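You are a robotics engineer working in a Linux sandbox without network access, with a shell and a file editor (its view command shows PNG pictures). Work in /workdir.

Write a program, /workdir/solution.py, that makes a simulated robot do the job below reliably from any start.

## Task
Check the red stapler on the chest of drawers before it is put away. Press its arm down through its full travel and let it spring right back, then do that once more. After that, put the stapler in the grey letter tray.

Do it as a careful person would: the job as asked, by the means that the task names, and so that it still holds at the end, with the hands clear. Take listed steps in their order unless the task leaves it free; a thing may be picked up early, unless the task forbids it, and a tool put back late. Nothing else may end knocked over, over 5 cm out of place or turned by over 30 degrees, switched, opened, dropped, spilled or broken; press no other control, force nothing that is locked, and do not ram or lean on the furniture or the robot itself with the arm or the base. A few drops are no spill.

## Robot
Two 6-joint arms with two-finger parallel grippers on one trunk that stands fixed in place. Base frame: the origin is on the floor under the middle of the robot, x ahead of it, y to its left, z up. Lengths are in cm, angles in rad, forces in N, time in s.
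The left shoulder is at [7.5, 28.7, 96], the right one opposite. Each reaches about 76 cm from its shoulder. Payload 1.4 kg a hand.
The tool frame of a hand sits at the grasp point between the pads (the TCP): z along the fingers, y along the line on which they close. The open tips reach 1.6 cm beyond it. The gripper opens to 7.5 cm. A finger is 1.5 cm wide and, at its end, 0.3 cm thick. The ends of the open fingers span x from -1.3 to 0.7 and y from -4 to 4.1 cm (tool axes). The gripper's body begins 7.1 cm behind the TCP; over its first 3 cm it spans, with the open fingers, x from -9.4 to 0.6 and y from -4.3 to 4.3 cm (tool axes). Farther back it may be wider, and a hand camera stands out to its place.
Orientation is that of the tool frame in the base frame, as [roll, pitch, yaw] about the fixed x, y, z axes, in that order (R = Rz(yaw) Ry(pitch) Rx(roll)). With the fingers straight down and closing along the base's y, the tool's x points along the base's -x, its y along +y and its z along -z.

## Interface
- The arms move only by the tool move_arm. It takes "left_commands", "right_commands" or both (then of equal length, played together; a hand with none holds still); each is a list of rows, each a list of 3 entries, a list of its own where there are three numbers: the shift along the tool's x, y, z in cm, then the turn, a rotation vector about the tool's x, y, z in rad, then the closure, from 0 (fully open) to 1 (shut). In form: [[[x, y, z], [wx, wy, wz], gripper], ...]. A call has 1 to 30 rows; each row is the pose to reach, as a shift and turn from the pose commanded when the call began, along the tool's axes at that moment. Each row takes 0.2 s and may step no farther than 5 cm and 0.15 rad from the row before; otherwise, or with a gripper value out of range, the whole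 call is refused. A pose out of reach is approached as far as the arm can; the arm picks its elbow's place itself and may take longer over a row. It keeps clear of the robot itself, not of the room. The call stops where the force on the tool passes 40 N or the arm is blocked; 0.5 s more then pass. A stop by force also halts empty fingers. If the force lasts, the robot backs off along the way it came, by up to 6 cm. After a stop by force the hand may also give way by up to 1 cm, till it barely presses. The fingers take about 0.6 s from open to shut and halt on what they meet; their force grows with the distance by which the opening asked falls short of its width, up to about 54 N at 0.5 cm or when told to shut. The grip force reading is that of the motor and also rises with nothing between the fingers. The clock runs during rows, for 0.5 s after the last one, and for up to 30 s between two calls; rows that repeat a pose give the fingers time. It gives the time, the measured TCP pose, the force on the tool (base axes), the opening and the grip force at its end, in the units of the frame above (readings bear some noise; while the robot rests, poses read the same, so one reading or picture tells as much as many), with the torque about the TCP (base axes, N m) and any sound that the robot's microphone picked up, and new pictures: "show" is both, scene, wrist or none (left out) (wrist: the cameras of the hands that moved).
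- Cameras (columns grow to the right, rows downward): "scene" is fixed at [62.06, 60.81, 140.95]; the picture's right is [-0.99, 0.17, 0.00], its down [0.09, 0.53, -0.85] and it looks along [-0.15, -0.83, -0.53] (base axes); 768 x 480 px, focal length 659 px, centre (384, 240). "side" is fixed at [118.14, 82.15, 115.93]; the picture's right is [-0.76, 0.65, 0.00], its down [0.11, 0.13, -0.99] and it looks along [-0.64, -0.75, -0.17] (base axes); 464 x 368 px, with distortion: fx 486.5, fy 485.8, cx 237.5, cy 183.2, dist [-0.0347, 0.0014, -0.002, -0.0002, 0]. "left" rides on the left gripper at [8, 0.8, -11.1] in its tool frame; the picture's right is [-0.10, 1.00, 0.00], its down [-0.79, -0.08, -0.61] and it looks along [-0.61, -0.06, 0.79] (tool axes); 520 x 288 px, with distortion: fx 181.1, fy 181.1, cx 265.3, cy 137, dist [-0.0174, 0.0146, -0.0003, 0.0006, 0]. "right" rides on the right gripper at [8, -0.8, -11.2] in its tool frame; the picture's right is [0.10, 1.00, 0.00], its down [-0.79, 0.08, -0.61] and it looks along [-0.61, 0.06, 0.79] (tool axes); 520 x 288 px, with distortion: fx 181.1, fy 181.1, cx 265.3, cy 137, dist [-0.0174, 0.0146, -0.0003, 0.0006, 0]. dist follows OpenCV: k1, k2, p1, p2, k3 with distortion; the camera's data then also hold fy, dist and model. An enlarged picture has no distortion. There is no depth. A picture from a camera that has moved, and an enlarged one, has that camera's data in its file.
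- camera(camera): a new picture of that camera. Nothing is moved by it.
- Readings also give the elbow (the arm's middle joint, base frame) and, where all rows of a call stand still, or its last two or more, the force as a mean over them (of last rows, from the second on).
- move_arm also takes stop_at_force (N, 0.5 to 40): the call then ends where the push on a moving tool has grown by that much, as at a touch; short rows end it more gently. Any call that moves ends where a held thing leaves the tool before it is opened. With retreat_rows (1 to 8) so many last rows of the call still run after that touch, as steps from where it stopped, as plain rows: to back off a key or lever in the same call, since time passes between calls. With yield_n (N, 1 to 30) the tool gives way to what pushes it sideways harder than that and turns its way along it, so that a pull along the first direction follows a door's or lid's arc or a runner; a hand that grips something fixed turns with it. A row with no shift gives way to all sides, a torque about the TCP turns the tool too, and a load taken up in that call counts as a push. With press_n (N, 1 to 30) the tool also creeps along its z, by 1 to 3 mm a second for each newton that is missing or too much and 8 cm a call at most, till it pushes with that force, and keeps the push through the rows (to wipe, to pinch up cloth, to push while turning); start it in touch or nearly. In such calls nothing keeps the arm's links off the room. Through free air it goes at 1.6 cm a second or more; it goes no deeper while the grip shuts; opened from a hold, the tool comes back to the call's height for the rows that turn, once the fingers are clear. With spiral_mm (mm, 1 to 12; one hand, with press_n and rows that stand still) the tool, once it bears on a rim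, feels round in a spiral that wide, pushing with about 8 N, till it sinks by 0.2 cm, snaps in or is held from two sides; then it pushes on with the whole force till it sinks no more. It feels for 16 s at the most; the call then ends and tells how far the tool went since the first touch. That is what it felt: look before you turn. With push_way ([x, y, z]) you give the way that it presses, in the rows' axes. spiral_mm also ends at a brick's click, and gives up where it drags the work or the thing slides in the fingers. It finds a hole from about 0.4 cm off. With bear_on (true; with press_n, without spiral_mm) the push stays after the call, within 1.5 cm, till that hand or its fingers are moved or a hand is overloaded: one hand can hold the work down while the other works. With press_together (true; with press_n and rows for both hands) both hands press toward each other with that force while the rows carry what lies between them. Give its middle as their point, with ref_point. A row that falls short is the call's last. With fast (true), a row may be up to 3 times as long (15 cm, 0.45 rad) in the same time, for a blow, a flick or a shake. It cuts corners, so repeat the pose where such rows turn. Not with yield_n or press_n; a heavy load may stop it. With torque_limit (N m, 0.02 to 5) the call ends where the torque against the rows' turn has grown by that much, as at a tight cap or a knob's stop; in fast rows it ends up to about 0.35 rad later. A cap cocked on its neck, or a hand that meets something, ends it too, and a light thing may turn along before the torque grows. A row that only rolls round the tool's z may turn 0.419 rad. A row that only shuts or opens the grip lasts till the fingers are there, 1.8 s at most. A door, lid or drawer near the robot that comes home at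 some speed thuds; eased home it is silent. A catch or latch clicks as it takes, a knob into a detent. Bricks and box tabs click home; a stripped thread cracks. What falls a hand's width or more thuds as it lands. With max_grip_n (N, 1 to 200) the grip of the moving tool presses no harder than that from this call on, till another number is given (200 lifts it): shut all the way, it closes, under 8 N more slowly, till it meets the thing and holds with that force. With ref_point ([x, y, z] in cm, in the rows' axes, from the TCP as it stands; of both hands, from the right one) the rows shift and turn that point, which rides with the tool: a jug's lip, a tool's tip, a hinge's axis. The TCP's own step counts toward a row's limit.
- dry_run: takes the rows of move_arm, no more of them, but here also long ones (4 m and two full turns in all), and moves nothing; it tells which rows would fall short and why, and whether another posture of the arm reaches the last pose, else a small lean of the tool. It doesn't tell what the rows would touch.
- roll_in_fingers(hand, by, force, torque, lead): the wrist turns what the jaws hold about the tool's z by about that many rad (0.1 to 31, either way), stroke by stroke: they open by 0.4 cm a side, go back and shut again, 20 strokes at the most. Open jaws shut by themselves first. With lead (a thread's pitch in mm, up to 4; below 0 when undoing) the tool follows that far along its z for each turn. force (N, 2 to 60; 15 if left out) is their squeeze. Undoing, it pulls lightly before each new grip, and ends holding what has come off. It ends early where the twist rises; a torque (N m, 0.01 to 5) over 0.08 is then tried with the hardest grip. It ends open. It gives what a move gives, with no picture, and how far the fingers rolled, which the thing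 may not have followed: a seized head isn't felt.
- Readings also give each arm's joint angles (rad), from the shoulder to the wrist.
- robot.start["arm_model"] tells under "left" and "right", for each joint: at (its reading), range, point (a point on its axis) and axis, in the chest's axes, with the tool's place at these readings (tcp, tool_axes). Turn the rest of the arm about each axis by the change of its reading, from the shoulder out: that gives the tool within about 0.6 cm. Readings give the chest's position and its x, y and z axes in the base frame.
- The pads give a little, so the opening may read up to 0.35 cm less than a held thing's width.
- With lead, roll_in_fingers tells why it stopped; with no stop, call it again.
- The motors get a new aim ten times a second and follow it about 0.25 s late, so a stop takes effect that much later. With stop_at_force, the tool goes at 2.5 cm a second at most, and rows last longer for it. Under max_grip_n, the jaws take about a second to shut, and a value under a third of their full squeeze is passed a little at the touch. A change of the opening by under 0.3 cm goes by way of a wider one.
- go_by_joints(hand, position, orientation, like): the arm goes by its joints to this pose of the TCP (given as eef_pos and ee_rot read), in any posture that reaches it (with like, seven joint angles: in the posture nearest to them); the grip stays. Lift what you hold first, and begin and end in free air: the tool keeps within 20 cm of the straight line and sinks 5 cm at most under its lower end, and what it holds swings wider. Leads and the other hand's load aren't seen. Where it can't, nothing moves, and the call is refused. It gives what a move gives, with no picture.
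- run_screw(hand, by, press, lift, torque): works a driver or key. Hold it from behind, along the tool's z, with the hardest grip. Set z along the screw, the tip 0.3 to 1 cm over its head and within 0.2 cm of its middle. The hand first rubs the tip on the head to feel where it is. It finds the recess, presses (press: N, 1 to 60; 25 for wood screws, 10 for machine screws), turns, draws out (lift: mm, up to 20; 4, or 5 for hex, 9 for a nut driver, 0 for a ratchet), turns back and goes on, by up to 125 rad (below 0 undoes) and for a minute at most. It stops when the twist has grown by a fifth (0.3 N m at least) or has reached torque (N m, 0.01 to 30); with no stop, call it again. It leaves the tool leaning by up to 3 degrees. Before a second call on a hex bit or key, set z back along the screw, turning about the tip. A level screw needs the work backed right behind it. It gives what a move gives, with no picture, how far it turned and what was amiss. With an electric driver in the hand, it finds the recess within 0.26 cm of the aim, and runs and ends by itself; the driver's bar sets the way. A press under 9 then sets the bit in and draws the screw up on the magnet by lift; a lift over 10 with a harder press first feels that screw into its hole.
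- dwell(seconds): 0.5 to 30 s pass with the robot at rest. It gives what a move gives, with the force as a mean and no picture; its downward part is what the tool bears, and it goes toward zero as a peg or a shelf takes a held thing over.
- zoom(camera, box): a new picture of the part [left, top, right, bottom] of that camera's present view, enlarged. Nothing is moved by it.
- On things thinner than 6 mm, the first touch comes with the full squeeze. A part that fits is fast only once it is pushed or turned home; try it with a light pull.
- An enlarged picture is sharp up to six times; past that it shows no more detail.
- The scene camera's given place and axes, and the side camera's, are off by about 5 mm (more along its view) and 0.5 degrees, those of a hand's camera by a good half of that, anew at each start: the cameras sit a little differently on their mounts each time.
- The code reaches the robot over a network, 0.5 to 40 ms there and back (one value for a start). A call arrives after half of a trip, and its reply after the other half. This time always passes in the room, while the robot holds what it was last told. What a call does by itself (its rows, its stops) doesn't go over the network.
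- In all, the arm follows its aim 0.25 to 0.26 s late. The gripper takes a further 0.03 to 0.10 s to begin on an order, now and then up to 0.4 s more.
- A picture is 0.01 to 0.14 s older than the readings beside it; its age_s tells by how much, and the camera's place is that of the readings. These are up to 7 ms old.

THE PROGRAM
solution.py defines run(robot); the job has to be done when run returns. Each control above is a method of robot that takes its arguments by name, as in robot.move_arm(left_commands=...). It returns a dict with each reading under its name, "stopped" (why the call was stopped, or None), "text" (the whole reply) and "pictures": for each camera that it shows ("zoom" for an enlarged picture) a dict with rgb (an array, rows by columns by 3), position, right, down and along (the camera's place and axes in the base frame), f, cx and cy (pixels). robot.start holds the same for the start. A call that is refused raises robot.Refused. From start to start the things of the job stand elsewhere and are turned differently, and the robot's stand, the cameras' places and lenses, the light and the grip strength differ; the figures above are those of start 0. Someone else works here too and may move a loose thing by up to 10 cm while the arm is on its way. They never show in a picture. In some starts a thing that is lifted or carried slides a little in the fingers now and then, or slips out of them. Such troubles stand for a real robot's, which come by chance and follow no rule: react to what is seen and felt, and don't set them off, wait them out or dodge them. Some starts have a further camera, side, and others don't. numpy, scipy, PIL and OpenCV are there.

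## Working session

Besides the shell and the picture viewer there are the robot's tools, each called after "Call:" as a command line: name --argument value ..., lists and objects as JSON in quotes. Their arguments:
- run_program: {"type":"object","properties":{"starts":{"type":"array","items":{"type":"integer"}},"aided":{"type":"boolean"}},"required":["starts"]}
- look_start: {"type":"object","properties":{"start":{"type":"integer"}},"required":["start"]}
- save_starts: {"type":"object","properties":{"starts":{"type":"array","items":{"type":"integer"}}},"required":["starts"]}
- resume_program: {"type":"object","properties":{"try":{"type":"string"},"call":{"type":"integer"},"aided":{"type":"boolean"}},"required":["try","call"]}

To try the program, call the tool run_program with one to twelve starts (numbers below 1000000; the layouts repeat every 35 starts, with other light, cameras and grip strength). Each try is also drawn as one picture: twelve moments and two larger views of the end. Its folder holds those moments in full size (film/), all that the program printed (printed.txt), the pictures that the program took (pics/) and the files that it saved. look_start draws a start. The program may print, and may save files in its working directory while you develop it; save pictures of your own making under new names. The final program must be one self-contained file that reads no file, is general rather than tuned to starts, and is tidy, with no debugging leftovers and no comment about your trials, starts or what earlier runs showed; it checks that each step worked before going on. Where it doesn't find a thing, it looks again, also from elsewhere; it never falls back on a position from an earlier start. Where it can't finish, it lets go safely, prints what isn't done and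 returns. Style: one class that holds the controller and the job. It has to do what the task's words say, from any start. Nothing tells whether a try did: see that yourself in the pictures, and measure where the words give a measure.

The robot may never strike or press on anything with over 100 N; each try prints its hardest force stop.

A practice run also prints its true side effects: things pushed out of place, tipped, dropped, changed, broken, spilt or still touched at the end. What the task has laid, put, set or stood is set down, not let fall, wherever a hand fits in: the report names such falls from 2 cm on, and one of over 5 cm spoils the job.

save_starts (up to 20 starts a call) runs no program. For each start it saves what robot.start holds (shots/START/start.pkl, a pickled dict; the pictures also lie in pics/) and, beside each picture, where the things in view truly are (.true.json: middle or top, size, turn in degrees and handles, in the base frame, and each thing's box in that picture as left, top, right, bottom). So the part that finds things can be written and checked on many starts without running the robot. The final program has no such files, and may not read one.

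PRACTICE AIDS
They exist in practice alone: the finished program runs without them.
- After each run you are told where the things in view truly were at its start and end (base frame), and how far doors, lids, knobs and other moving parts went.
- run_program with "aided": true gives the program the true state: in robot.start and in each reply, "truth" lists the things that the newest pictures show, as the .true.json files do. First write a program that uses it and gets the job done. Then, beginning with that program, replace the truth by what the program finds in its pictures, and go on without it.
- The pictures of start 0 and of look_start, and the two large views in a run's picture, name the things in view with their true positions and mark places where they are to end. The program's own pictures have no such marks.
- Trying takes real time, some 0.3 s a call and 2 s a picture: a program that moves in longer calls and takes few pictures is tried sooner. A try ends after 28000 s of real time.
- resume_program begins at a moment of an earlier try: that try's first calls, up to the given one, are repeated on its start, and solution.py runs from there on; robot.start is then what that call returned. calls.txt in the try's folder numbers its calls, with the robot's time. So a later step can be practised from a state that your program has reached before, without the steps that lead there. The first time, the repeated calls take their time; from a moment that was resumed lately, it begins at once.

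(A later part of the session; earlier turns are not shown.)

```bash
cd /workdir/dev && ls && cat build.sh && cat p1_head.py p2_see.py
```

```text
base.py
build.sh
fitshape.py
fitshape2.py
kin.py
p1_head.py
p2_see.py
p3_plan.py
p4_job.py
per.py
sheet.py
sol.py
tplan.py
tst.py
ttray.py
wrap.py
#!/bin/bash
cd /workdir/dev; cat p1_head.py p2_see.py p3_plan.py p4_job.py > sol.py
if [ "$1" = final ]; then cp sol.py ../solution.py; else cat sol.py wrap.py $1 > ../solution.py; fi
python3 -m py_compile ../solution.py && wc -l sol.py
"""Press the red stapler's arm down twice, then set the stapler into the grey letter tray.

Lengths are in cm and angles in rad. A pose is a place and a matrix whose columns are its axes.
The stapler's origin is the middle of its sole, with x toward its nose and z up.
"""
import cv2
import numpy as np
from scipy.optimize import least_squares
from scipy.spatial.transform import Rotation

UP = np.array([0.0, 0.0, 1.0])
TOP = 80.0  # height of the chest of drawers

# The letter tray: half width and length, heights over the chest, half width of its open end.
TRAY_HALF = np.array([12.6, 17.1])
TRAY_WALL, TRAY_LIP, TRAY_FLOOR = 6.5, 1.2, 0.4
TRAY_MOUTH = 9.7

# The stapler's red arm as cross sections: x, half width, underside, top.
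ARM_SECTIONS = np.array([
    (-7.02, 0.87, 3.22, 3.84), (-6.65, 1.59, 2.55, 4.01), (-6.06, 1.73, 2.39, 4.14),
    (-2.84, 1.82, 3.06, 4.88), (0.63, 1.82, 3.56, 5.47), (3.33, 1.83, 3.90, 5.64),
    (5.54, 1.74, 4.04, 5.58), (6.56, 1.55, 4.16, 5.52), (7.09, 0.75, 4.57, 5.44)])
ARM_MIDDLE = np.array([0.0, 0.0, 4.2])
HINGE = np.array([-5.9, 0.0, 2.4])
FULL_TRAVEL = np.radians(9)
STAPLER_HALF = np.array([7.5, 1.9])
STAPLER_HEIGHT = 5.6
GRIP_HEIGHT = 3.8
RED = 0.35  # redness that parts red plastic from brown wood

FINGERTIP = np.array([0.2, 0.0, 1.4])  # centre of the rounded end of the shut fingers
FULL_OPENING = 7.5


# ---------------------------------------------------------------- geometry

def turn(vector):
    return Rotation.from_rotvec(vector).as_matrix()


def turn_of(matrix):
    return Rotation.from_matrix(matrix).as_rotvec()


def grid(*axes):
    return np.stack(np.meshgrid(*axes, indexing="ij"), -1).reshape(-1, len(axes)).astype(float)


def level_way(yaw):
    return np.stack([np.cos(yaw), np.sin(yaw), np.zeros_like(yaw)], -1)


def yaw_of(way):
    return np.arctan2(way[..., 1], way[..., 0])


def tool_axes(heading, lean):
    """Fingers down, leaning forward toward the heading, and closing level across it."""
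    ahead = level_way(heading)
    lean = np.asarray(lean)[..., None]
    z = ahead * np.sin(lean) - UP * np.cos(lean)
    y = np.cross(UP, ahead)
    return np.stack([np.cross(y, z), y, z], -1)


def seen_from(spot, points):
    """Level coordinates of points in the frame of something at spot = (x, y, yaw)."""
    return (points[..., :2] - spot[:2]) @ turn(UP * spot[2])[:2, :2]


def outside_box(flat, half):
    """Signed level distance from the outline of a rectangle."""
    over = np.abs(flat) - half
    return np.linalg.norm(np.maximum(over, 0), axis=-1) + np.minimum(over.max(-1), 0)


# ---------------------------------------------------------------- pictures

def make_view(picture):
    """A picture freed of distortion, with its camera and a map of how red each pixel is."""
    view = {key: np.asarray(picture[key], float) for key in ("position", "right", "down", "along")}
    f, cx, cy = (float(picture[key]) for key in ("f", "cx", "cy"))
    rgb = np.ascontiguousarray(picture["rgb"], np.float32)
    if picture.get("dist") is not None:
        lens = np.array([[f, 0, cx], [0, picture.get("fy", f), cy], [0, 0, 1]])
        ideal = np.array([[f, 0, cx], [0, f, cy], [0, 0, 1]])
        maps = cv2.initUndistortRectifyMap(lens, np.asarray(picture["dist"], float), None, ideal,
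                                           rgb.shape[1::-1], cv2.CV_32FC1)
        rgb = cv2.remap(rgb, *maps, cv2.INTER_LINEAR, borderMode=cv2.BORDER_REPLICATE)
    rgb = cv2.GaussianBlur(rgb, (0, 0), 0.8)
    redness = (rgb[..., 0] - rgb[..., 1:].max(-1)) / (rgb[..., 0] + 12)
    return dict(view, f=f, cx=cx, cy=cy, rgb=rgb, redness=redness)


def project(view, points):
    offset = points - view["position"]
    depth = np.maximum(offset @ view["along"], 0.5)
    return np.stack([view["cx"] + view["f"] * (offset @ view["right"]) / depth,
                     view["cy"] + view["f"] * (offset @ view["down"]) / depth], -1)


def on_level(view, pixels, height):
    """Where the rays through the pixels meet a level plane."""
    rays = view["along"] + (pixels - [view["cx"], view["cy"]]) / view["f"] @ [view["right"], view["down"]]
    return view["position"] + rays * (height - view["position"][2]) / np.minimum(rays[:, 2:], -1e-3)


def sample(image, pixels, outside, *layer):
    col, row = np.moveaxis(np.rint(pixels).astype(int), -1, 0)
    rows, cols = image.shape[:2]
    inside = (col >= 0) & (col < cols) & (row >= 0) & (row < rows)
    return np.where(inside, image[(row.clip(0, rows - 1), col.clip(0, cols - 1), *layer)], outside)


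# ---------------------------------------------------------------- seeing the tray

def tray_edges():
    """Points on the tray's rim, foot, lip and slots, and the direction of the edge at each."""
    side, end = TRAY_HALF
    lines = [((-TRAY_MOUTH, -end, TRAY_LIP), (TRAY_MOUTH, -end, TRAY_LIP), 8)]
    lines += [((-side, end, z), (side, end, z), 10) for z in (0.2, TRAY_WALL)]
    for s in (-1, 1):
        lines += [((s * side, -end, z), (s * side, end, z), 14) for z in (0.2, TRAY_WALL)]
        lines += [((s * side, y, 2), (s * side, y, 5), 1) for y in np.linspace(-13, 13, 8)]
        lines += [((s * TRAY_MOUTH, -end, TRAY_WALL), (s * side, -end, TRAY_WALL), 1),
                  ((s * TRAY_MOUTH, -end, TRAY_LIP), (s * TRAY_MOUTH, -end, TRAY_WALL), 2)]
    points, ways = [], []
    for first, last, count in lines:
        span = np.subtract(last, first)
        points += [first + span * (i + 0.5) / count for i in range(count)]
        ways += [span / np.linalg.norm(span)] * count
    return np.array(points), np.array(ways)


TRAY_POINTS, TRAY_WAYS = tray_edges()
TRAY_INSIDE = grid([-6, 0, 6], [-10, -3, 3, 10], [TRAY_FLOOR])


def stood_at(points, spots):
    """The points of a thing that stands on the chest, for each of the spots (x, y, yaw)."""
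    c, s = np.cos(spots[:, 2:]), np.sin(spots[:, 2:])
    x, y, z = points.T
    return np.stack([spots[:, :1] + c * x - s * y, spots[:, 1:2] + s * x + c * y, TOP + z + 0 * c], -1)


def edge_distances(view):
    """Each pixel's distance from the nearest edge, for twelve directions of edge."""
    level = cv2.GaussianBlur(np.log(view["rgb"] + 20), (0, 0), 0.6)
    gx, gy = (cv2.Sobel(level, cv2.CV_32F, *order) for order in ((1, 0), (0, 1)))
    strongest = np.hypot(gx, gy).argmax(-1)[..., None]
    gx, gy = (1000 * np.take_along_axis(g, strongest, -1)[..., 0] for g in (gx, gy))
    grain = max(float(np.median(np.hypot(gx, gy))), 8.0)
    edges = cv2.Canny(gx.astype(np.int16), gy.astype(np.int16), 2.2 * grain, 4 * grain, L2gradient=True) > 0
    way = np.arctan2(gx, -gy)
    layers = [~(edges & (np.abs(np.sin(way - k * np.pi / 12)) < 0.3)) for k in range(12)]
    return np.stack([cv2.distanceTransform(layer.astype(np.uint8), cv2.DIST_L2, 3) for layer in layers], -1)


def tray_match(view, distances, spots, slack):
    """From 0 to 1: how well a tray at each spot explains the picture's edges and grey."""
    pixels = project(view, stood_at(TRAY_POINTS, spots))
    ways = project(view, stood_at(TRAY_POINTS + TRAY_WAYS, spots)) - pixels
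    gaps = sample(distances, pixels, 99, np.rint(yaw_of(ways) * 12 / np.pi).astype(int) % 12)
    per_cm = view["f"] / np.linalg.norm(stood_at(np.zeros((1, 3)), spots) - view["position"], axis=-1)
    on_edges = np.exp(-0.5 * (gaps / (slack * per_cm + 0.5)) ** 2).mean(1)
    grey = (sample(view["redness"], project(view, stood_at(TRAY_INSIDE, spots)), 1) < 0.1).mean(1)
    return on_edges * (0.5 + 0.5 * grey)


def refine_tray(view, distances, spot, steps):
    around = grid(*[np.arange(-2, 3)] * 3) * [1, 1, 0.04]
    for step in steps:
        spots = spot + step * around
        matches = tray_match(view, distances, spots, max(0.7 * step, 0.25))
        spot = spots[matches.argmax()]
    return matches.max(), spot


def find_tray(view, known=None):
    """The match and spot of the tray. A known spot stands unless another fits clearly better."""
    distances = edge_distances(view)
    places = grid(np.arange(26, 86, 2), np.arange(-44, 45, 2), [0])
    if known is not None:
        places = places[np.linalg.norm(places[:, :2] - known[:2], axis=1) < 15]
    rough = []
    for yaw in np.arange(0, 2 * np.pi, np.pi / 24):
        spots = places + [0, 0, yaw]
        matches = tray_match(view, distances, spots, 1.0)
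        rough += [(matches[i], spots[i]) for i in np.argsort(-matches)[:2]]
    rough.sort(key=lambda found: -found[0])
    match, spot = max((refine_tray(view, distances, spot + [0, 0, flip], (1.0, 0.5, 0.25))
                       for _, spot in rough[:12] for flip in (0, np.pi)), key=lambda found: found[0])
    if known is not None:
        still = refine_tray(view, distances, known, (0.15,))[0]
        if still > match - 0.07:
            return still, known
    return match, spot


# ---------------------------------------------------------------- seeing the stapler

def arm_surface():
    x, half, low, high = ARM_SECTIONS.T[..., None]
    angle = np.linspace(0, 2 * np.pi, 20, endpoint=False)
    power = np.where(np.sin(angle) > 0, 0.4, 0.81)
    y, z = (np.sign(part) * np.abs(part) ** power for part in (np.cos(angle), np.sin(angle)))
    return np.stack([x + 0 * y, half * y, (high + low) / 2 + (high - low) / 2 * z], -1)


ARM_SURFACE = arm_surface()
BASE_POINTS = np.vstack([grid(np.linspace(-6.5, 6.5, 14), [-1.6, 0, 1.6], [0.6]),
                         grid([-6, -5], [-1, 1], [1.3, 2.0])])

# How far a fit may stray from its guess: x, y, z, turns about x, y, z, the arm's travel, apparent size.
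FROM_AFAR = (4.0, 4.0, 0.05, 0.01, 0.01, 0.5, 0.0, 0.012)
FROM_HAND = (1.5, 1.5, 0.7, 0.05, 0.05, 0.1, 0.0, 0.0)
ONLY_TRAVEL = (0.1, 0.1, 0.02, 0.004, 0.004, 0.01, 0.15, 0.0)


def middle_of(stapler):
    return stapler["place"] + stapler["axes"] @ ARM_MIDDLE


def stapler_at(middle, axes):
    return dict(place=middle - axes @ ARM_MIDDLE, axes=axes, travel=0.0, size=1.0)


def red_outlines(view):
    red = (view["redness"] > RED).astype(np.uint8)
    outlines = cv2.findContours(red, cv2.RETR_EXTERNAL, cv2.CHAIN_APPROX_NONE)[0]
    limit = np.array(red.shape[::-1]) - 2
    free = [o[((o > 1) & (o < limit)).all(-1)] for o in outlines if cv2.contourArea(o) > 60]
    return [outline.astype(float) for outline in free if len(outline) > 30]


def arm_pieces(view, stapler):
    """The red arm's silhouette, as three convex polygons."""
    surface = (ARM_SURFACE - HINGE) @ turn([0, stapler["travel"], 0]).T + HINGE
    surface = ARM_MIDDLE + (surface - ARM_MIDDLE) * stapler["size"]
    pixels = project(view, surface @ stapler["axes"].T + stapler["place"])
    pieces = [pixels[first:last].reshape(-1, 2) for first, last in ((0, 4), (3, 6), (5, 9))]
    return [piece[cv2.convexHull(piece.astype(np.float32), returnPoints=False)[:, 0]] for piece in pieces]


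def outside_pieces(pieces, pixels):
    gaps = []
    for corners in pieces:
        sides = np.roll(corners, -1, 0) - corners
        normals = sides[:, ::-1] * [1, -1] / (np.linalg.norm(sides, axis=1, keepdims=True) + 1e-9)
        gaps.append((pixels @ normals.T - (corners * normals).sum(1)).max(1))
    return np.min(gaps, 0) + 0.5


def fit_stapler(view, outline, guess, doubt):
    """Move a guessed stapler until its red arm fits the outline, and rate the result."""
    pixels = outline[np.linspace(0, len(outline) - 1, 100).astype(int)]
    noise = 0.4 + 0.04 * view["f"] / np.linalg.norm(middle_of(guess) - view["position"])

    def changed(change):
        change = change * doubt
        return dict(stapler_at(middle_of(guess) + change[:3], turn(change[3:6]) @ guess["axes"]),
                    travel=guess["travel"] + change[6], size=guess["size"] + change[7])

    def misfit(change, width):
        gaps = outside_pieces(arm_pieces(view, changed(change)), pixels) / (noise * width)
        return np.r_[0.5 * np.sign(gaps) * np.sqrt(np.log1p(gaps ** 2)), change]

    change = np.zeros(8)
    for width in (12, 3, 1):
        solved = least_squares(misfit, change, args=(width,), max_nfev=15, ftol=1e-3)
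        change = solved.x
    stapler = changed(change)
    pieces = arm_pieces(view, stapler)
    shape = np.zeros(view["redness"].shape, np.uint8)
    for piece in pieces:
        cv2.fillConvexPoly(shape, np.rint(piece.clip(-9999, 9999)).astype(np.int32), 1)
    red = (view["redness"] > RED) & (shape > 0)
    base = project(view, BASE_POINTS @ stapler["axes"].T + stapler["place"])
    base = base[sample(shape, base, 1) == 0]
    shade = view["rgb"][..., 0]
    dark = np.mean(sample(shade, base, 255) < 0.3 * np.median(shade[red])) if red.any() and len(base) else 0.0
    return dict(stapler, cost=solved.cost, dark_base=dark, filled=red.sum() / max(shape.sum(), 1),
                in_view=shape.sum() / (1 + sum(cv2.contourArea(piece.astype(np.float32)) for piece in pieces)),
                on_edge=np.mean(np.abs(outside_pieces(pieces, pixels)) < 2 * noise))


def badness(fit):
    return fit["cost"] + 30 * (1 - fit["dark_base"]) + 30 * (1 - fit["filled"])


def find_stapler(view, rolls):
    """The red patch on the chest that best fits the stapler, rolled by one of these angles, or None."""
    fits = []
    for outline in red_outlines(view):
        for roll in rolls:
            flat = on_level(view, outline, TOP + (STAPLER_HALF[1] if roll else ARM_MIDDLE[2]))
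            middle = flat.mean(0)
            if not (28 < middle[0] < 100 and abs(middle[1]) < 50):
                continue
            yaw = yaw_of(np.linalg.svd(flat - middle, full_matrices=False)[2][0])
            for flip in (0, np.pi):
                guess = stapler_at(middle, turn(UP * (yaw + flip)) @ turn([roll, 0, 0]))
                fits.append(fit_stapler(view, outline, guess, FROM_AFAR))
    fits = [fit for fit in fits if fit["filled"] > 0.72 and fit["in_view"] > 0.45 and fit["on_edge"] > 0.5]
    return min(fits, key=badness, default=None)
```

```bash
cd /workdir/dev && cat p3_plan.py p4_job.py wrap.py
```

```text
# ---------------------------------------------------------------- reach and clearance

def arm_dimensions(start, hand):
    model = start["arm_model"][hand]
    joints = np.array(model["point"], float)
    roll = np.array(model["axis"][6])
    knuckle = joints[6] + roll * ((joints[5] - joints[6]) @ roll)
    foot = np.r_[joints[0, :2], joints[1, 2]]
    return dict(shoulder=foot + start["chest position"],
                offset=np.linalg.norm(joints[1] - foot),
                upper=np.linalg.norm(joints[3] - joints[1]),
                fore=np.linalg.norm(joints[4] - joints[3]),
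                wrist=np.linalg.norm(knuckle - joints[4]),
                knuckle=np.array(model["tool_axes"]) @ (knuckle - model["tcp"]))


def spare_reach(arm, place, axes):
    """Roughly how many cm a tool pose keeps from a stretched elbow and from the wrist's stops."""
    knuckle = place + axes @ arm["knuckle"] - arm["shoulder"]
    outward = level_way(yaw_of(knuckle))
    fingers = axes[..., 2]
    slope = np.arctan2((fingers * outward).sum(-1), -fingers[..., 2])
    out = (knuckle * outward).sum(-1) - arm["offset"] - arm["wrist"] * np.sin(slope)
    up = knuckle[..., 2] + arm["wrist"] * np.cos(slope)
    span = np.hypot(out, up)
    bend = (span ** 2 + arm["fore"] ** 2 - arm["upper"] ** 2) / (2 * span * arm["fore"])
    pitch = np.arctan2(out, -up) - np.arccos(bend.clip(-1, 1)) - slope
    back = -outward * np.cos(slope)[..., None] - UP * np.sin(slope)[..., None]
    roll = np.arccos((axes[..., 0] * back).sum(-1).clip(-1, 1))
    stretch = arm["upper"] + arm["fore"] - 0.8 - span
    return np.min([stretch, 15 * (1.7 - pitch), 15 * (pitch + 1.2), 15 * (1.95 - roll)], axis=0)


def within_reach(arm, place, axes):
    """The place, drawn toward the shoulder as far as it takes to reach it."""
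    inward = -level_way(yaw_of(place + axes @ arm["knuckle"] - arm["shoulder"]))
    places = place + np.arange(0, 25, 0.05)[:, None] * inward
    return places[np.argmax(spare_reach(arm, places, axes) >= 0)]


def hand_balls(opening):
    """Balls (x, y, z, radius) in the tool frame that cover the fingers, the camera and its stalk."""
    balls = [(8.7, 0.9, -12.0, 1.7), (6.5, 0.7, -11.9, 0.8), (4.5, 0.5, -11.8, 0.8),
             (2.0, 0.3, -11.7, 0.8), (0.0, 0.0, -7.3, 1.0), (0.0, -4.0, -7.3, 1.0), (0.0, 4.0, -7.3, 1.0)]
    for z, back in ((1.4, -1.0), (-0.5, -2.0), (-2.0, -2.8), (-3.5, -3.8), (-5.0, -5.5), (-6.3, -8.5)):
        half = 0.15 + 0.125 * (1.6 - z)
        balls += [(x, side * (opening / 2 + half), z, half) for side in (-1, 1) for x in (0.6 - half, back)]
    return np.array(balls)


def hand_points(place, axes, balls):
    return place[..., None, :] + balls[:, :3] @ np.swapaxes(axes, -1, -2)


def room_around(place, axes, opening, tray):
    """Room between the hand and the tray's walls or the chest: for the camera, and for the fingers."""
    balls = hand_balls(opening)
    points = hand_points(place, axes, balls)
    height = points[..., 2] - TOP
    beside = outside_box(seen_from(tray, points), TRAY_HALF)
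    wall = np.hypot(beside, np.maximum(height - TRAY_WALL, 0)) - 0.2 - balls[:, 3]
    camera = np.minimum(wall[..., :4].min(-1), height[..., 0] - balls[0, 3])
    return camera, wall[..., 4:].min(-1)


def lacking(value, wanted):
    return np.maximum(wanted - value, 0) ** 2


def reach_cost(arm, place, axes, rise):
    spare = np.minimum(spare_reach(arm, place, axes), spare_reach(arm, place + rise * UP, axes))
    return 0.4 * lacking(spare, 2.0) + 30 * lacking(spare, 0.3)


def press_pose(stapler, style):
    """Tool pose at which the shut fingers just touch the top of the stapler's arm."""
    along, heading, lean, roll = np.moveaxis(style, -1, 0)
    axes = tool_axes(yaw_of(stapler["axes"][:, 0]) + heading, lean) @ turn(roll[..., None] * UP)
    top = np.interp(along, ARM_SECTIONS[:, 0], ARM_SECTIONS[:, 3]) + 0.4
    touch = np.stack([along, 0 * along, top], -1) @ stapler["axes"].T + stapler["place"]
    return touch - axes @ FINGERTIP, axes


def plan_press(arm, stapler, tray):
    """Choose where on the arm to press, and the tool's heading from the nose, lean and roll."""
    styles = grid([1.5, 2.5, 3.5], np.radians(np.arange(0, 360, 10)),
                  np.radians(np.arange(24, 80, 3)), np.radians([0, -25, 25, -50, 50]))
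    place, axes = press_pose(stapler, styles)
    camera, fingers = room_around(place - 2.0 * UP, axes, 0.0, tray)
    along, heading, lean, roll = styles.T
    cost = (reach_cost(arm, place, axes, 3.0) + lacking(camera, 3.0) + 20 * lacking(camera, 1.2)
            + lacking(fingers, 1.5) + 0.3 * (3.5 - along) + 4 * np.sin(heading) ** 2 + lean ** 2 + 2 * roll ** 2)
    return styles[cost.argmin()], cost.min()


def grip_pose(stapler, style):
    """Tool pose with the fingers on both sides of the stapler's arm."""
    along, heading, lean = np.moveaxis(style, -1, 0)[:3]
    hold = np.stack([along, 0 * along, GRIP_HEIGHT + 0.13 * along], -1)
    return (hold @ stapler["axes"].T + stapler["place"],
            tool_axes(yaw_of(stapler["axes"][:, 0]) + heading, lean))


def plan_set_down(arm, tray, lean, aheads):
    """For each distance of the stapler's middle ahead of the TCP: the cost, TCP place and heading
    of the best spot in the tray."""
    spots = grid(np.arange(-8, 8.1, 1.0), np.arange(-12, 12.1, 1.5), np.radians(np.arange(-72, 73, 6)))
    place = np.c_[spots[:, :2] @ turn(UP * tray[2])[:2, :2].T + tray[:2],
                  np.full(len(spots), TOP + TRAY_FLOOR + GRIP_HEIGHT)]
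    heading = yaw_of(place - arm["shoulder"]) + spots[:, 2]
    axes = tool_axes(heading, lean)
    camera, fingers = room_around(place, axes, 6.0, tray)
    cost = (reach_cost(arm, place, axes, 5.0) + 0.6 * lacking(camera, 3.5) + 20 * lacking(camera, 1.2)
            + 0.6 * lacking(fingers, 2.5) + 0.003 * (spots[:, :2] ** 2).sum(1) + 0.3 * spots[:, 2] ** 2)
    plans = []
    for ahead in aheads:
        corners = grid([ahead - STAPLER_HALF[0], ahead + STAPLER_HALF[0]], [-STAPLER_HALF[1], STAPLER_HALF[1]], [0])
        corners = hand_points(place, turn(heading[:, None] * UP), corners)
        room = -outside_box(seen_from(tray, corners), TRAY_HALF).max(1) - 0.3
        total = cost + 0.6 * lacking(room, 4.0) + 20 * lacking(room, 1.8)
        best = total.argmin()
        plans.append((total[best], place[best], heading[best]))
    return plans


def plan_grip(arm, stapler, tray):
    """Choose the grip (place along the arm, heading, lean, opening) that suits both pick and place."""
    alongs = np.array([-3.0, -1.5, 0.0, 1.5, 3.0])
    best = (np.inf, None)
    for lean in np.radians(np.arange(21, 67, 3)):
        set_down = np.array([plan[0] for plan in plan_set_down(arm, tray, lean, alongs)])
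        for opening in (FULL_OPENING, 6.5, 5.6):
            along, end, skew = grid(alongs, [0, np.pi], np.radians(np.arange(-24, 25, 6))).T
            styles = np.c_[along, end + skew, np.full(len(end), lean), np.full(len(end), opening)]
            place, axes = grip_pose(stapler, styles)
            camera, fingers = room_around(place, axes, opening, tray)
            play = opening / 2 * np.cos(skew) - 2.2 * np.abs(np.sin(skew)) - STAPLER_HALF[1]
            cost = (reach_cost(arm, place, axes, 5.0) + lacking(camera, 2.8) + 20 * lacking(camera, 1.0)
                    + 2 * lacking(fingers, 1.0) + lacking(play, 1.8) + 20 * lacking(play, 0.7) + 12 * skew ** 2
                    + 0.12 * along ** 2 + 0.5 * lean ** 2 + np.interp(-along * np.cos(end), alongs, set_down))
            if cost.min() < best[0]:
                best = (cost.min(), styles[cost.argmin()])
    return best[1], best[0]


# ---------------------------------------------------------------- the job

class StaplerJob:
    """Drives the left hand through the job, checking each step by sight and by feel."""

    TRAVEL_HEIGHT = TOP + 15.5

    def __init__(self, robot):
        self.robot = robot
        self.reading = robot.start
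        self.cameras = [name for name in ("scene", "side") if name in robot.start["pictures"]]
        self.arms = {hand: arm_dimensions(robot.start, hand) for hand in ("left", "right")}
        self.aim = {hand: self.measured(hand) for hand in self.arms}
        self.opening = dict.fromkeys(self.arms, FULL_OPENING)
        self.arm = self.arms["left"]
        self.home = self.aim["left"]
        self.stapler = self.tray = None
        self.sightings = {}
        self.presses = 0
        self.holding = self.put_away = False

    # ------------------------------------------------------------ moving

    def measured(self, hand="left"):
        return (np.array(self.reading[f"{hand}_eef_pos"], float),
                Rotation.from_euler("xyz", self.reading[f"{hand}_ee_rot"]).as_matrix())

    def lag(self):
        """How far the left hand stands above its aim."""
        return self.measured()[0][2] - self.aim["left"][0][2]

    def play(self, poses, hand="left"):
        """Run through the poses; False if the robot stopped short."""
        closure = float(np.clip(1 - self.opening[hand] / FULL_OPENING, 0, 1))
        origin, frame = self.aim[hand]
        rows = [[(frame.T @ (place - origin)).tolist(), turn_of(frame.T @ axes).tolist(), closure]
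                for place, axes in poses]
        self.reading = self.robot.move_arm(**{f"{hand}_commands": rows})
        arrived = not self.reading["stopped"] and "out of reach" not in self.reading["text"]
        self.aim[hand] = poses[-1] if arrived else self.measured(hand)
        return arrived

    def move(self, place, axes=None, pace=1.6, hand="left"):
        """Ease along a straight line, kept within reach, at about pace cm a row."""
        origin, frame = self.aim[hand]
        swing = np.zeros(3) if axes is None else turn_of(axes @ frame.T)
        rows = int(max(np.linalg.norm(place - origin) / pace, np.linalg.norm(swing) / 0.06)) + 3
        legs = -(-rows // 30)
        time = np.linspace(0, 1, -(-rows // legs) + 1)[1:]
        for leg in range(legs):
            poses = []
            for share in (leg + time ** 2 * (3 - 2 * time)) / legs:
                turned = turn(share * swing) @ frame
                poses.append((within_reach(self.arms[hand], origin + share * (place - origin), turned), turned))
            if not self.play(poses, hand):
                return False
        return True

    def rise(self, by, pace=1.2):
        return self.move(self.aim["left"][0] + by * UP, pace=pace)

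    def travel(self, place, axes):
        """Go to a pose by way of a height at which the hand clears everything on the chest."""
        climb = self.TRAVEL_HEIGHT - self.aim["left"][0][2]
        if climb > 1:
            self.rise(climb)
        over = np.r_[place[:2], max(place[2], self.TRAVEL_HEIGHT)]
        return self.move(over, axes, pace=2.0) and (over[2] == place[2] or self.move(place, pace=1.0))

    def line_up(self, place, axes):
        """Go to a pose and take out the level error that the soft joints leave."""
        self.move(place, axes, pace=1.0)
        for _ in range(3):
            error = (place - self.measured()[0]) * [1, 1, 0]
            if abs(error @ self.stapler["axes"][:, 1]) < 0.2 and np.linalg.norm(error) < 0.6:
                break
            self.move(self.aim["left"][0] + error, pace=1.0)

    def set_opening(self, opening):
        self.opening["left"] = opening
        return self.play([self.aim["left"]] * 4)

    def park_right_hand(self):
        """Draw the idle hand back toward its shoulder if it hangs where the left arm must pass."""
        place, axes = self.aim["right"]
        shoulder = self.arms["right"]["shoulder"]
        if place[1] > shoulder[1] + 7:
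            self.move(np.r_[shoulder[:2] + [14, 7], place[2] + 2], axes, hand="right")

    # ------------------------------------------------------------ looking

    def view(self, camera):
        return make_view(self.robot.camera(camera=camera)["pictures"][camera])

    def close_up(self, camera, point):
        """An enlarged picture from a fixed camera, just wide enough for the stapler at this point."""
        picture = self.robot.start["pictures"][camera]
        half = 10.5 * picture["f"] / np.linalg.norm(point - picture["position"])
        size = np.array(picture["rgb"].shape[1::-1])
        centre = project(picture, point).clip(half, size - half)
        box = np.r_[centre - half, centre + half].round().astype(int).tolist()
        return make_view(self.robot.zoom(camera=camera, box=box)["pictures"]["zoom"])

    def sight(self, camera):
        view = self.view(camera)
        match, tray = find_tray(view)
        rolls = (0, np.pi / 2, -np.pi / 2)
        stapler = find_stapler(view, rolls)
        if stapler and camera in self.cameras:
            stapler = find_stapler(self.close_up(camera, middle_of(stapler)), rolls) or stapler
        return dict(tray=tray if match > 0.55 else None, stapler=stapler)

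    def survey(self):
        """Find the stapler and the tray, with the hand out of the way; if need be, from elsewhere."""
        ahead = [(self.arm["shoulder"] + 38 * level_way(yaw) + 6 * UP, tool_axes(yaw, 0.4)) for yaw in (0.1, -0.6)]
        for vantage in [self.home] + ahead:
            if np.linalg.norm(vantage[0] - self.aim["left"][0]) > 1:
                self.travel(*vantage)
            self.sightings = {camera: self.sight(camera) for camera in self.cameras}
            whole = [seen for seen in self.sightings.values() if seen["stapler"] and seen["tray"] is not None]
            if whole:
                best = whole[0]
                gaps = [seen["tray"][:2] - best["tray"][:2] for seen in whole]
                self.stapler, self.tray = best["stapler"], best["tray"]
                self.shift_scene(np.mean([gap for gap in gaps if np.linalg.norm(gap) < 4], 0))
                self.registered = False
                return
        raise RuntimeError("the stapler and the tray could not both be found")

    def shift_scene(self, shift):
        shift = np.r_[shift[:2], 0]
        self.stapler = dict(self.stapler, place=self.stapler["place"] + shift)
        self.tray = self.tray + shift

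    def fit_from_hand(self, guess):
        view = self.view("left")
        fits = [fit_stapler(view, outline, guess, FROM_HAND) for outline in red_outlines(view)]
        fits = [fit for fit in fits if fit["filled"] > 0.7 and fit["on_edge"] > 0.55]
        return min(fits, key=lambda fit: fit["cost"], default=None)

    def look_closely(self):
        """Update the stapler's place from the hand's camera; False if it is not where it was."""
        was = middle_of(self.stapler)
        fit = self.fit_from_hand(stapler_at(was, self.stapler["axes"]))
        if not fit or np.linalg.norm((middle_of(fit) - was)[:2]) > 3.2:
            return False
        if fit["axes"][:, 0] @ self.stapler["axes"][:, 0] < np.cos(0.25):
            return False
        middle = middle_of(fit)
        if not self.registered:
            self.shift_scene(middle - was)
            self.registered = True
        level = TOP + ARM_MIDDLE[2]
        middle[2] = level + np.clip(0.6 * (middle[2] - level), -0.8, 0.8)
        self.stapler = stapler_at(middle, turn(UP * yaw_of(fit["axes"][:, 0])))
        return True

    def watch_arm(self, references, doubt):
        """Fit the stapler anew in each fixed camera that still sees enough of it past the hand."""
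        fits = {}
        for camera, reference in references.items():
            view = self.close_up(camera, middle_of(reference))
            pieces = arm_pieces(view, reference)
            near = [outline for outline in red_outlines(view) if outside_pieces(pieces, outline).min() < 5]
            if near:
                fit = fit_stapler(view, np.vstack(near), reference, doubt)
                if fit["filled"] > 0.6 and fit["on_edge"] > 0.55:
                    fits[camera] = fit
        return fits

    def approach(self, plan, pose_of, hover):
        """Bring the hand over the stapler, starting over whenever it has been moved meanwhile."""
        for _ in range(5):
            style, cost = plan(self.arm, self.stapler, self.tray)
            place, axes = pose_of(self.stapler, style)
            back = -3.0 * level_way(yaw_of(axes[:, 2]))
            self.travel(np.r_[place[:2], TOP + 11.0] + back, axes)
            if self.look_closely():
                style, cost = plan(self.arm, self.stapler, self.tray)
                self.opening["left"] = style[3] if plan is plan_grip else 0.0
                place, axes = pose_of(self.stapler, style)
                self.move(place + hover * UP, axes, pace=0.8)
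                if self.look_closely():
                    return style
            self.survey()
        raise RuntimeError("the hand could not be lined up with the stapler")

    # ------------------------------------------------------------ pressing

    def press_twice(self):
        style = self.approach(plan_press, press_pose, 2.0)
        while self.presses < 2:
            if not self.stroke(style):
                raise RuntimeError("the stapler's arm did not go through its travel")
            self.presses += 1
            if not self.look_closely() and self.presses < 2:
                self.survey()
                style = self.approach(plan_press, press_pose, 2.0)

    def stroke(self, style):
        touch, axes = press_pose(self.stapler, style)
        self.line_up(touch + 1.5 * UP, axes)
        seen = {camera: seen["stapler"] for camera, seen in self.sightings.items() if seen["stapler"]}
        at_rest = self.watch_arm(seen, FROM_AFAR)
        top = self.aim["left"][0] + 1.5 * UP
        bottom = touch[2] - (style[0] - HINGE[0]) * FULL_TRAVEL
        self.move(np.r_[top[:2], bottom - 2.5], pace=0.7)
        firm = False
        for _ in range(7):
            before = self.measured()[0][2]
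            self.rise(-1.0)
            firm = before - self.measured()[0][2] < 0.3 and self.reading["left_wrist_force"][2] > 13
            if firm or self.measured()[0][2] < bottom - 2.8:
                break
        height = self.measured()[0][2] - bottom
        pressed = self.watch_arm(at_rest, ONLY_TRAVEL)
        self.move(top, pace=2.0)
        released = self.watch_arm(at_rest, ONLY_TRAVEL)
        print("stroke", firm, round(height, 2), {c: round(np.degrees(f["travel"]), 1) for c, f in pressed.items()},
              {c: round(np.degrees(f["travel"]), 1) for c, f in released.items()})
        return firm

    # ------------------------------------------------------------ putting away

    def in_hand(self):
        return 2.4 < self.reading["left_grip_width"] < 4.6

    def held_pose(self, expected):
        """The stapler's pose in the tool frame as the hand's camera sees it."""
        place, axes = self.measured()
        fit = self.fit_from_hand(stapler_at(place + axes @ middle_of(expected), axes @ expected["axes"]))
        return stapler_at(axes.T @ (middle_of(fit) - place), axes.T @ fit["axes"]) if fit else expected

    def carry_to_tray(self):
        style = self.approach(plan_grip, grip_pose, 4.0)
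        place, axes = grip_pose(self.stapler, style)
        self.line_up(place + 3.5 * UP, axes)
        self.rise(-3.5 - 0.7, pace=0.8)
        free_lag = self.lag()
        self.set_opening(0.0)
        if not self.in_hand():
            return False
        self.holding = True
        place, axes = self.measured()
        gripped = self.held_pose(stapler_at(axes.T @ (middle_of(self.stapler) - place), axes.T @ self.stapler["axes"]))
        ahead = -style[0] * np.sign(np.cos(style[1]))
        if not (self.rise(self.TRAVEL_HEIGHT + 1 - self.aim["left"][0][2]) and self.in_hand()):
            return False
        held = self.held_pose(gripped)
        print("held", middle_of(gripped), middle_of(held) - middle_of(gripped), np.degrees(turn_of(held["axes"] @ gripped["axes"].T)))
        cost, place, heading = plan_set_down(self.arm, self.tray, style[2], [ahead])[0]
        axes = tool_axes(heading, style[2])
        if not (self.move(np.r_[place[:2], self.TRAVEL_HEIGHT + 1], axes) and self.in_hand()):
            return False
        for camera, seen in self.sightings.items():
            if seen["tray"] is not None:
                match, spot = find_tray(self.view(camera), seen["tray"])
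                print("tray", camera, round(match, 2), spot - seen["tray"])
        if not (self.move(place + 3.0 * UP, pace=1.0) and self.in_hand()):
            return False
        held = self.held_pose(held)
        print("held", middle_of(held) - middle_of(gripped), np.degrees(turn_of(held["axes"] @ gripped["axes"].T)))
        loaded_lag = self.lag()
        for _ in range(10):
            self.rise(-0.7)
            if self.lag() > np.clip(free_lag - 0.3, loaded_lag + 0.7, loaded_lag + 1.5):
                break
        return True

    def release(self):
        self.set_opening(6.2)
        self.holding = False

    def run(self):
        try:
            self.survey()
            self.park_right_hand()
            self.press_twice()
            carried = self.carry_to_tray()
            self.release()
            self.survey()
            print("carried", carried, seen_from(self.tray, self.stapler["place"]), self.stapler["axes"][2])
        except (RuntimeError, self.robot.Refused) as problem:
            print(f"Stopped: {problem}")


def run(robot):
    StaplerJob(robot).run()


# ======== practice logging wrapper
import pickle as _pk, traceback as _tb, inspect as _insp
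np.set_printoptions(precision=2, suppress=True, linewidth=200)
_run = run
_lines = []
def _note(*a): _lines.append(' '.join(str(x) for x in a))
_print = print
def print(*a): _note('##', *a)
class _Spy:
    def __init__(s, r): s._r = r; s.start = r.start; s.Refused = r.Refused; s.log = [('start', {}, r.start)]
    def __getattr__(s, name):
        def call(**kw):
            rep = getattr(s._r, name)(**kw)
            fr = _insp.currentframe().f_back; who = []; job = None
            while fr:
                if isinstance(fr.f_locals.get('self'), StaplerJob): who.append(fr.f_code.co_name); job = fr.f_locals['self']
                fr = fr.f_back
            who = [w for w in who if w not in ('play', 'move', 'run', 'view')][:3]
            s.log.append((name, dict(kw, who=who), rep)); n = len(s.log) - 1
            tr = ''
            if rep.get('truth'):
                T = rep['truth']; T = {t['name']: t for t in (T['things'] if isinstance(T, dict) else T)}
                if 'stapler' in T: tr = f"TRUE {T['stapler']['centre']} y{T['stapler']['yaw']} t{T['stapler']['tilt']} z{T['stapler']['foot_top_z'][0]} a{T.get('stapler arm', {}).get('now')}"
            if 'left_eef_pos' in rep:
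                poses = _insp.currentframe().f_back.f_locals.get('poses'); p = np.array(rep['left_eef_pos'])
                e = p - poses[-1][0] if poses and 'left_commands' in kw else ''
                extra = [l for l in rep['text'].split('\n') if not l.startswith(('left_', 'right_', 'chest', 'time', 'left joints allow', 'right joints allow'))]
                _note(n, rep['time'], '<'.join(who), p, 'e', e, 'F', rep['left_wrist_force'], 'w', rep['left_grip_width'], tr, *(['!!', rep['stopped'], extra] if extra or rep['stopped'] else []))
            else: _note(n, name, kw.get('camera'), '<'.join(who), tr)
            return rep
        return call
_fh = StaplerJob.fit_from_hand
def _fit(self, guess, *a):
    f = _fh(self, guess, *a)
    _note('   hand', f and f"{middle_of(f)} d{middle_of(f) - middle_of(guess)} {np.degrees(turn_of(guess['axes'].T @ f['axes'])).round(1)} c{f['cost']:.0f} e{f['on_edge']:.2f} f{f['filled']:.2f} v{f['in_view']:.2f}")
    return f
StaplerJob.fit_from_hand = _fit
_fs = find_stapler
def find_stapler(*a):
    f = _fs(*a)
    _note('   far', f and f"{f['place']} {Rotation.from_matrix(f['axes']).as_euler('xyz', degrees=True).round()} b{badness(f):.0f} c{f['cost']:.0f} e{f['on_edge']:.2f} f{f['filled']:.2f} v{f['in_view']:.2f}")
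    return f
def run(robot):
    spy = _Spy(robot)
    try: _run(spy)
    except Exception: print('CRASH', _tb.format_exc())
    finally:
        _pk.dump(spy.log, open('log.pkl', 'wb')); open('trace.txt', 'w').write('\n'.join(_lines) + '\n')
        _print([l for l in _lines if l.startswith('##')][-1][:300])
```

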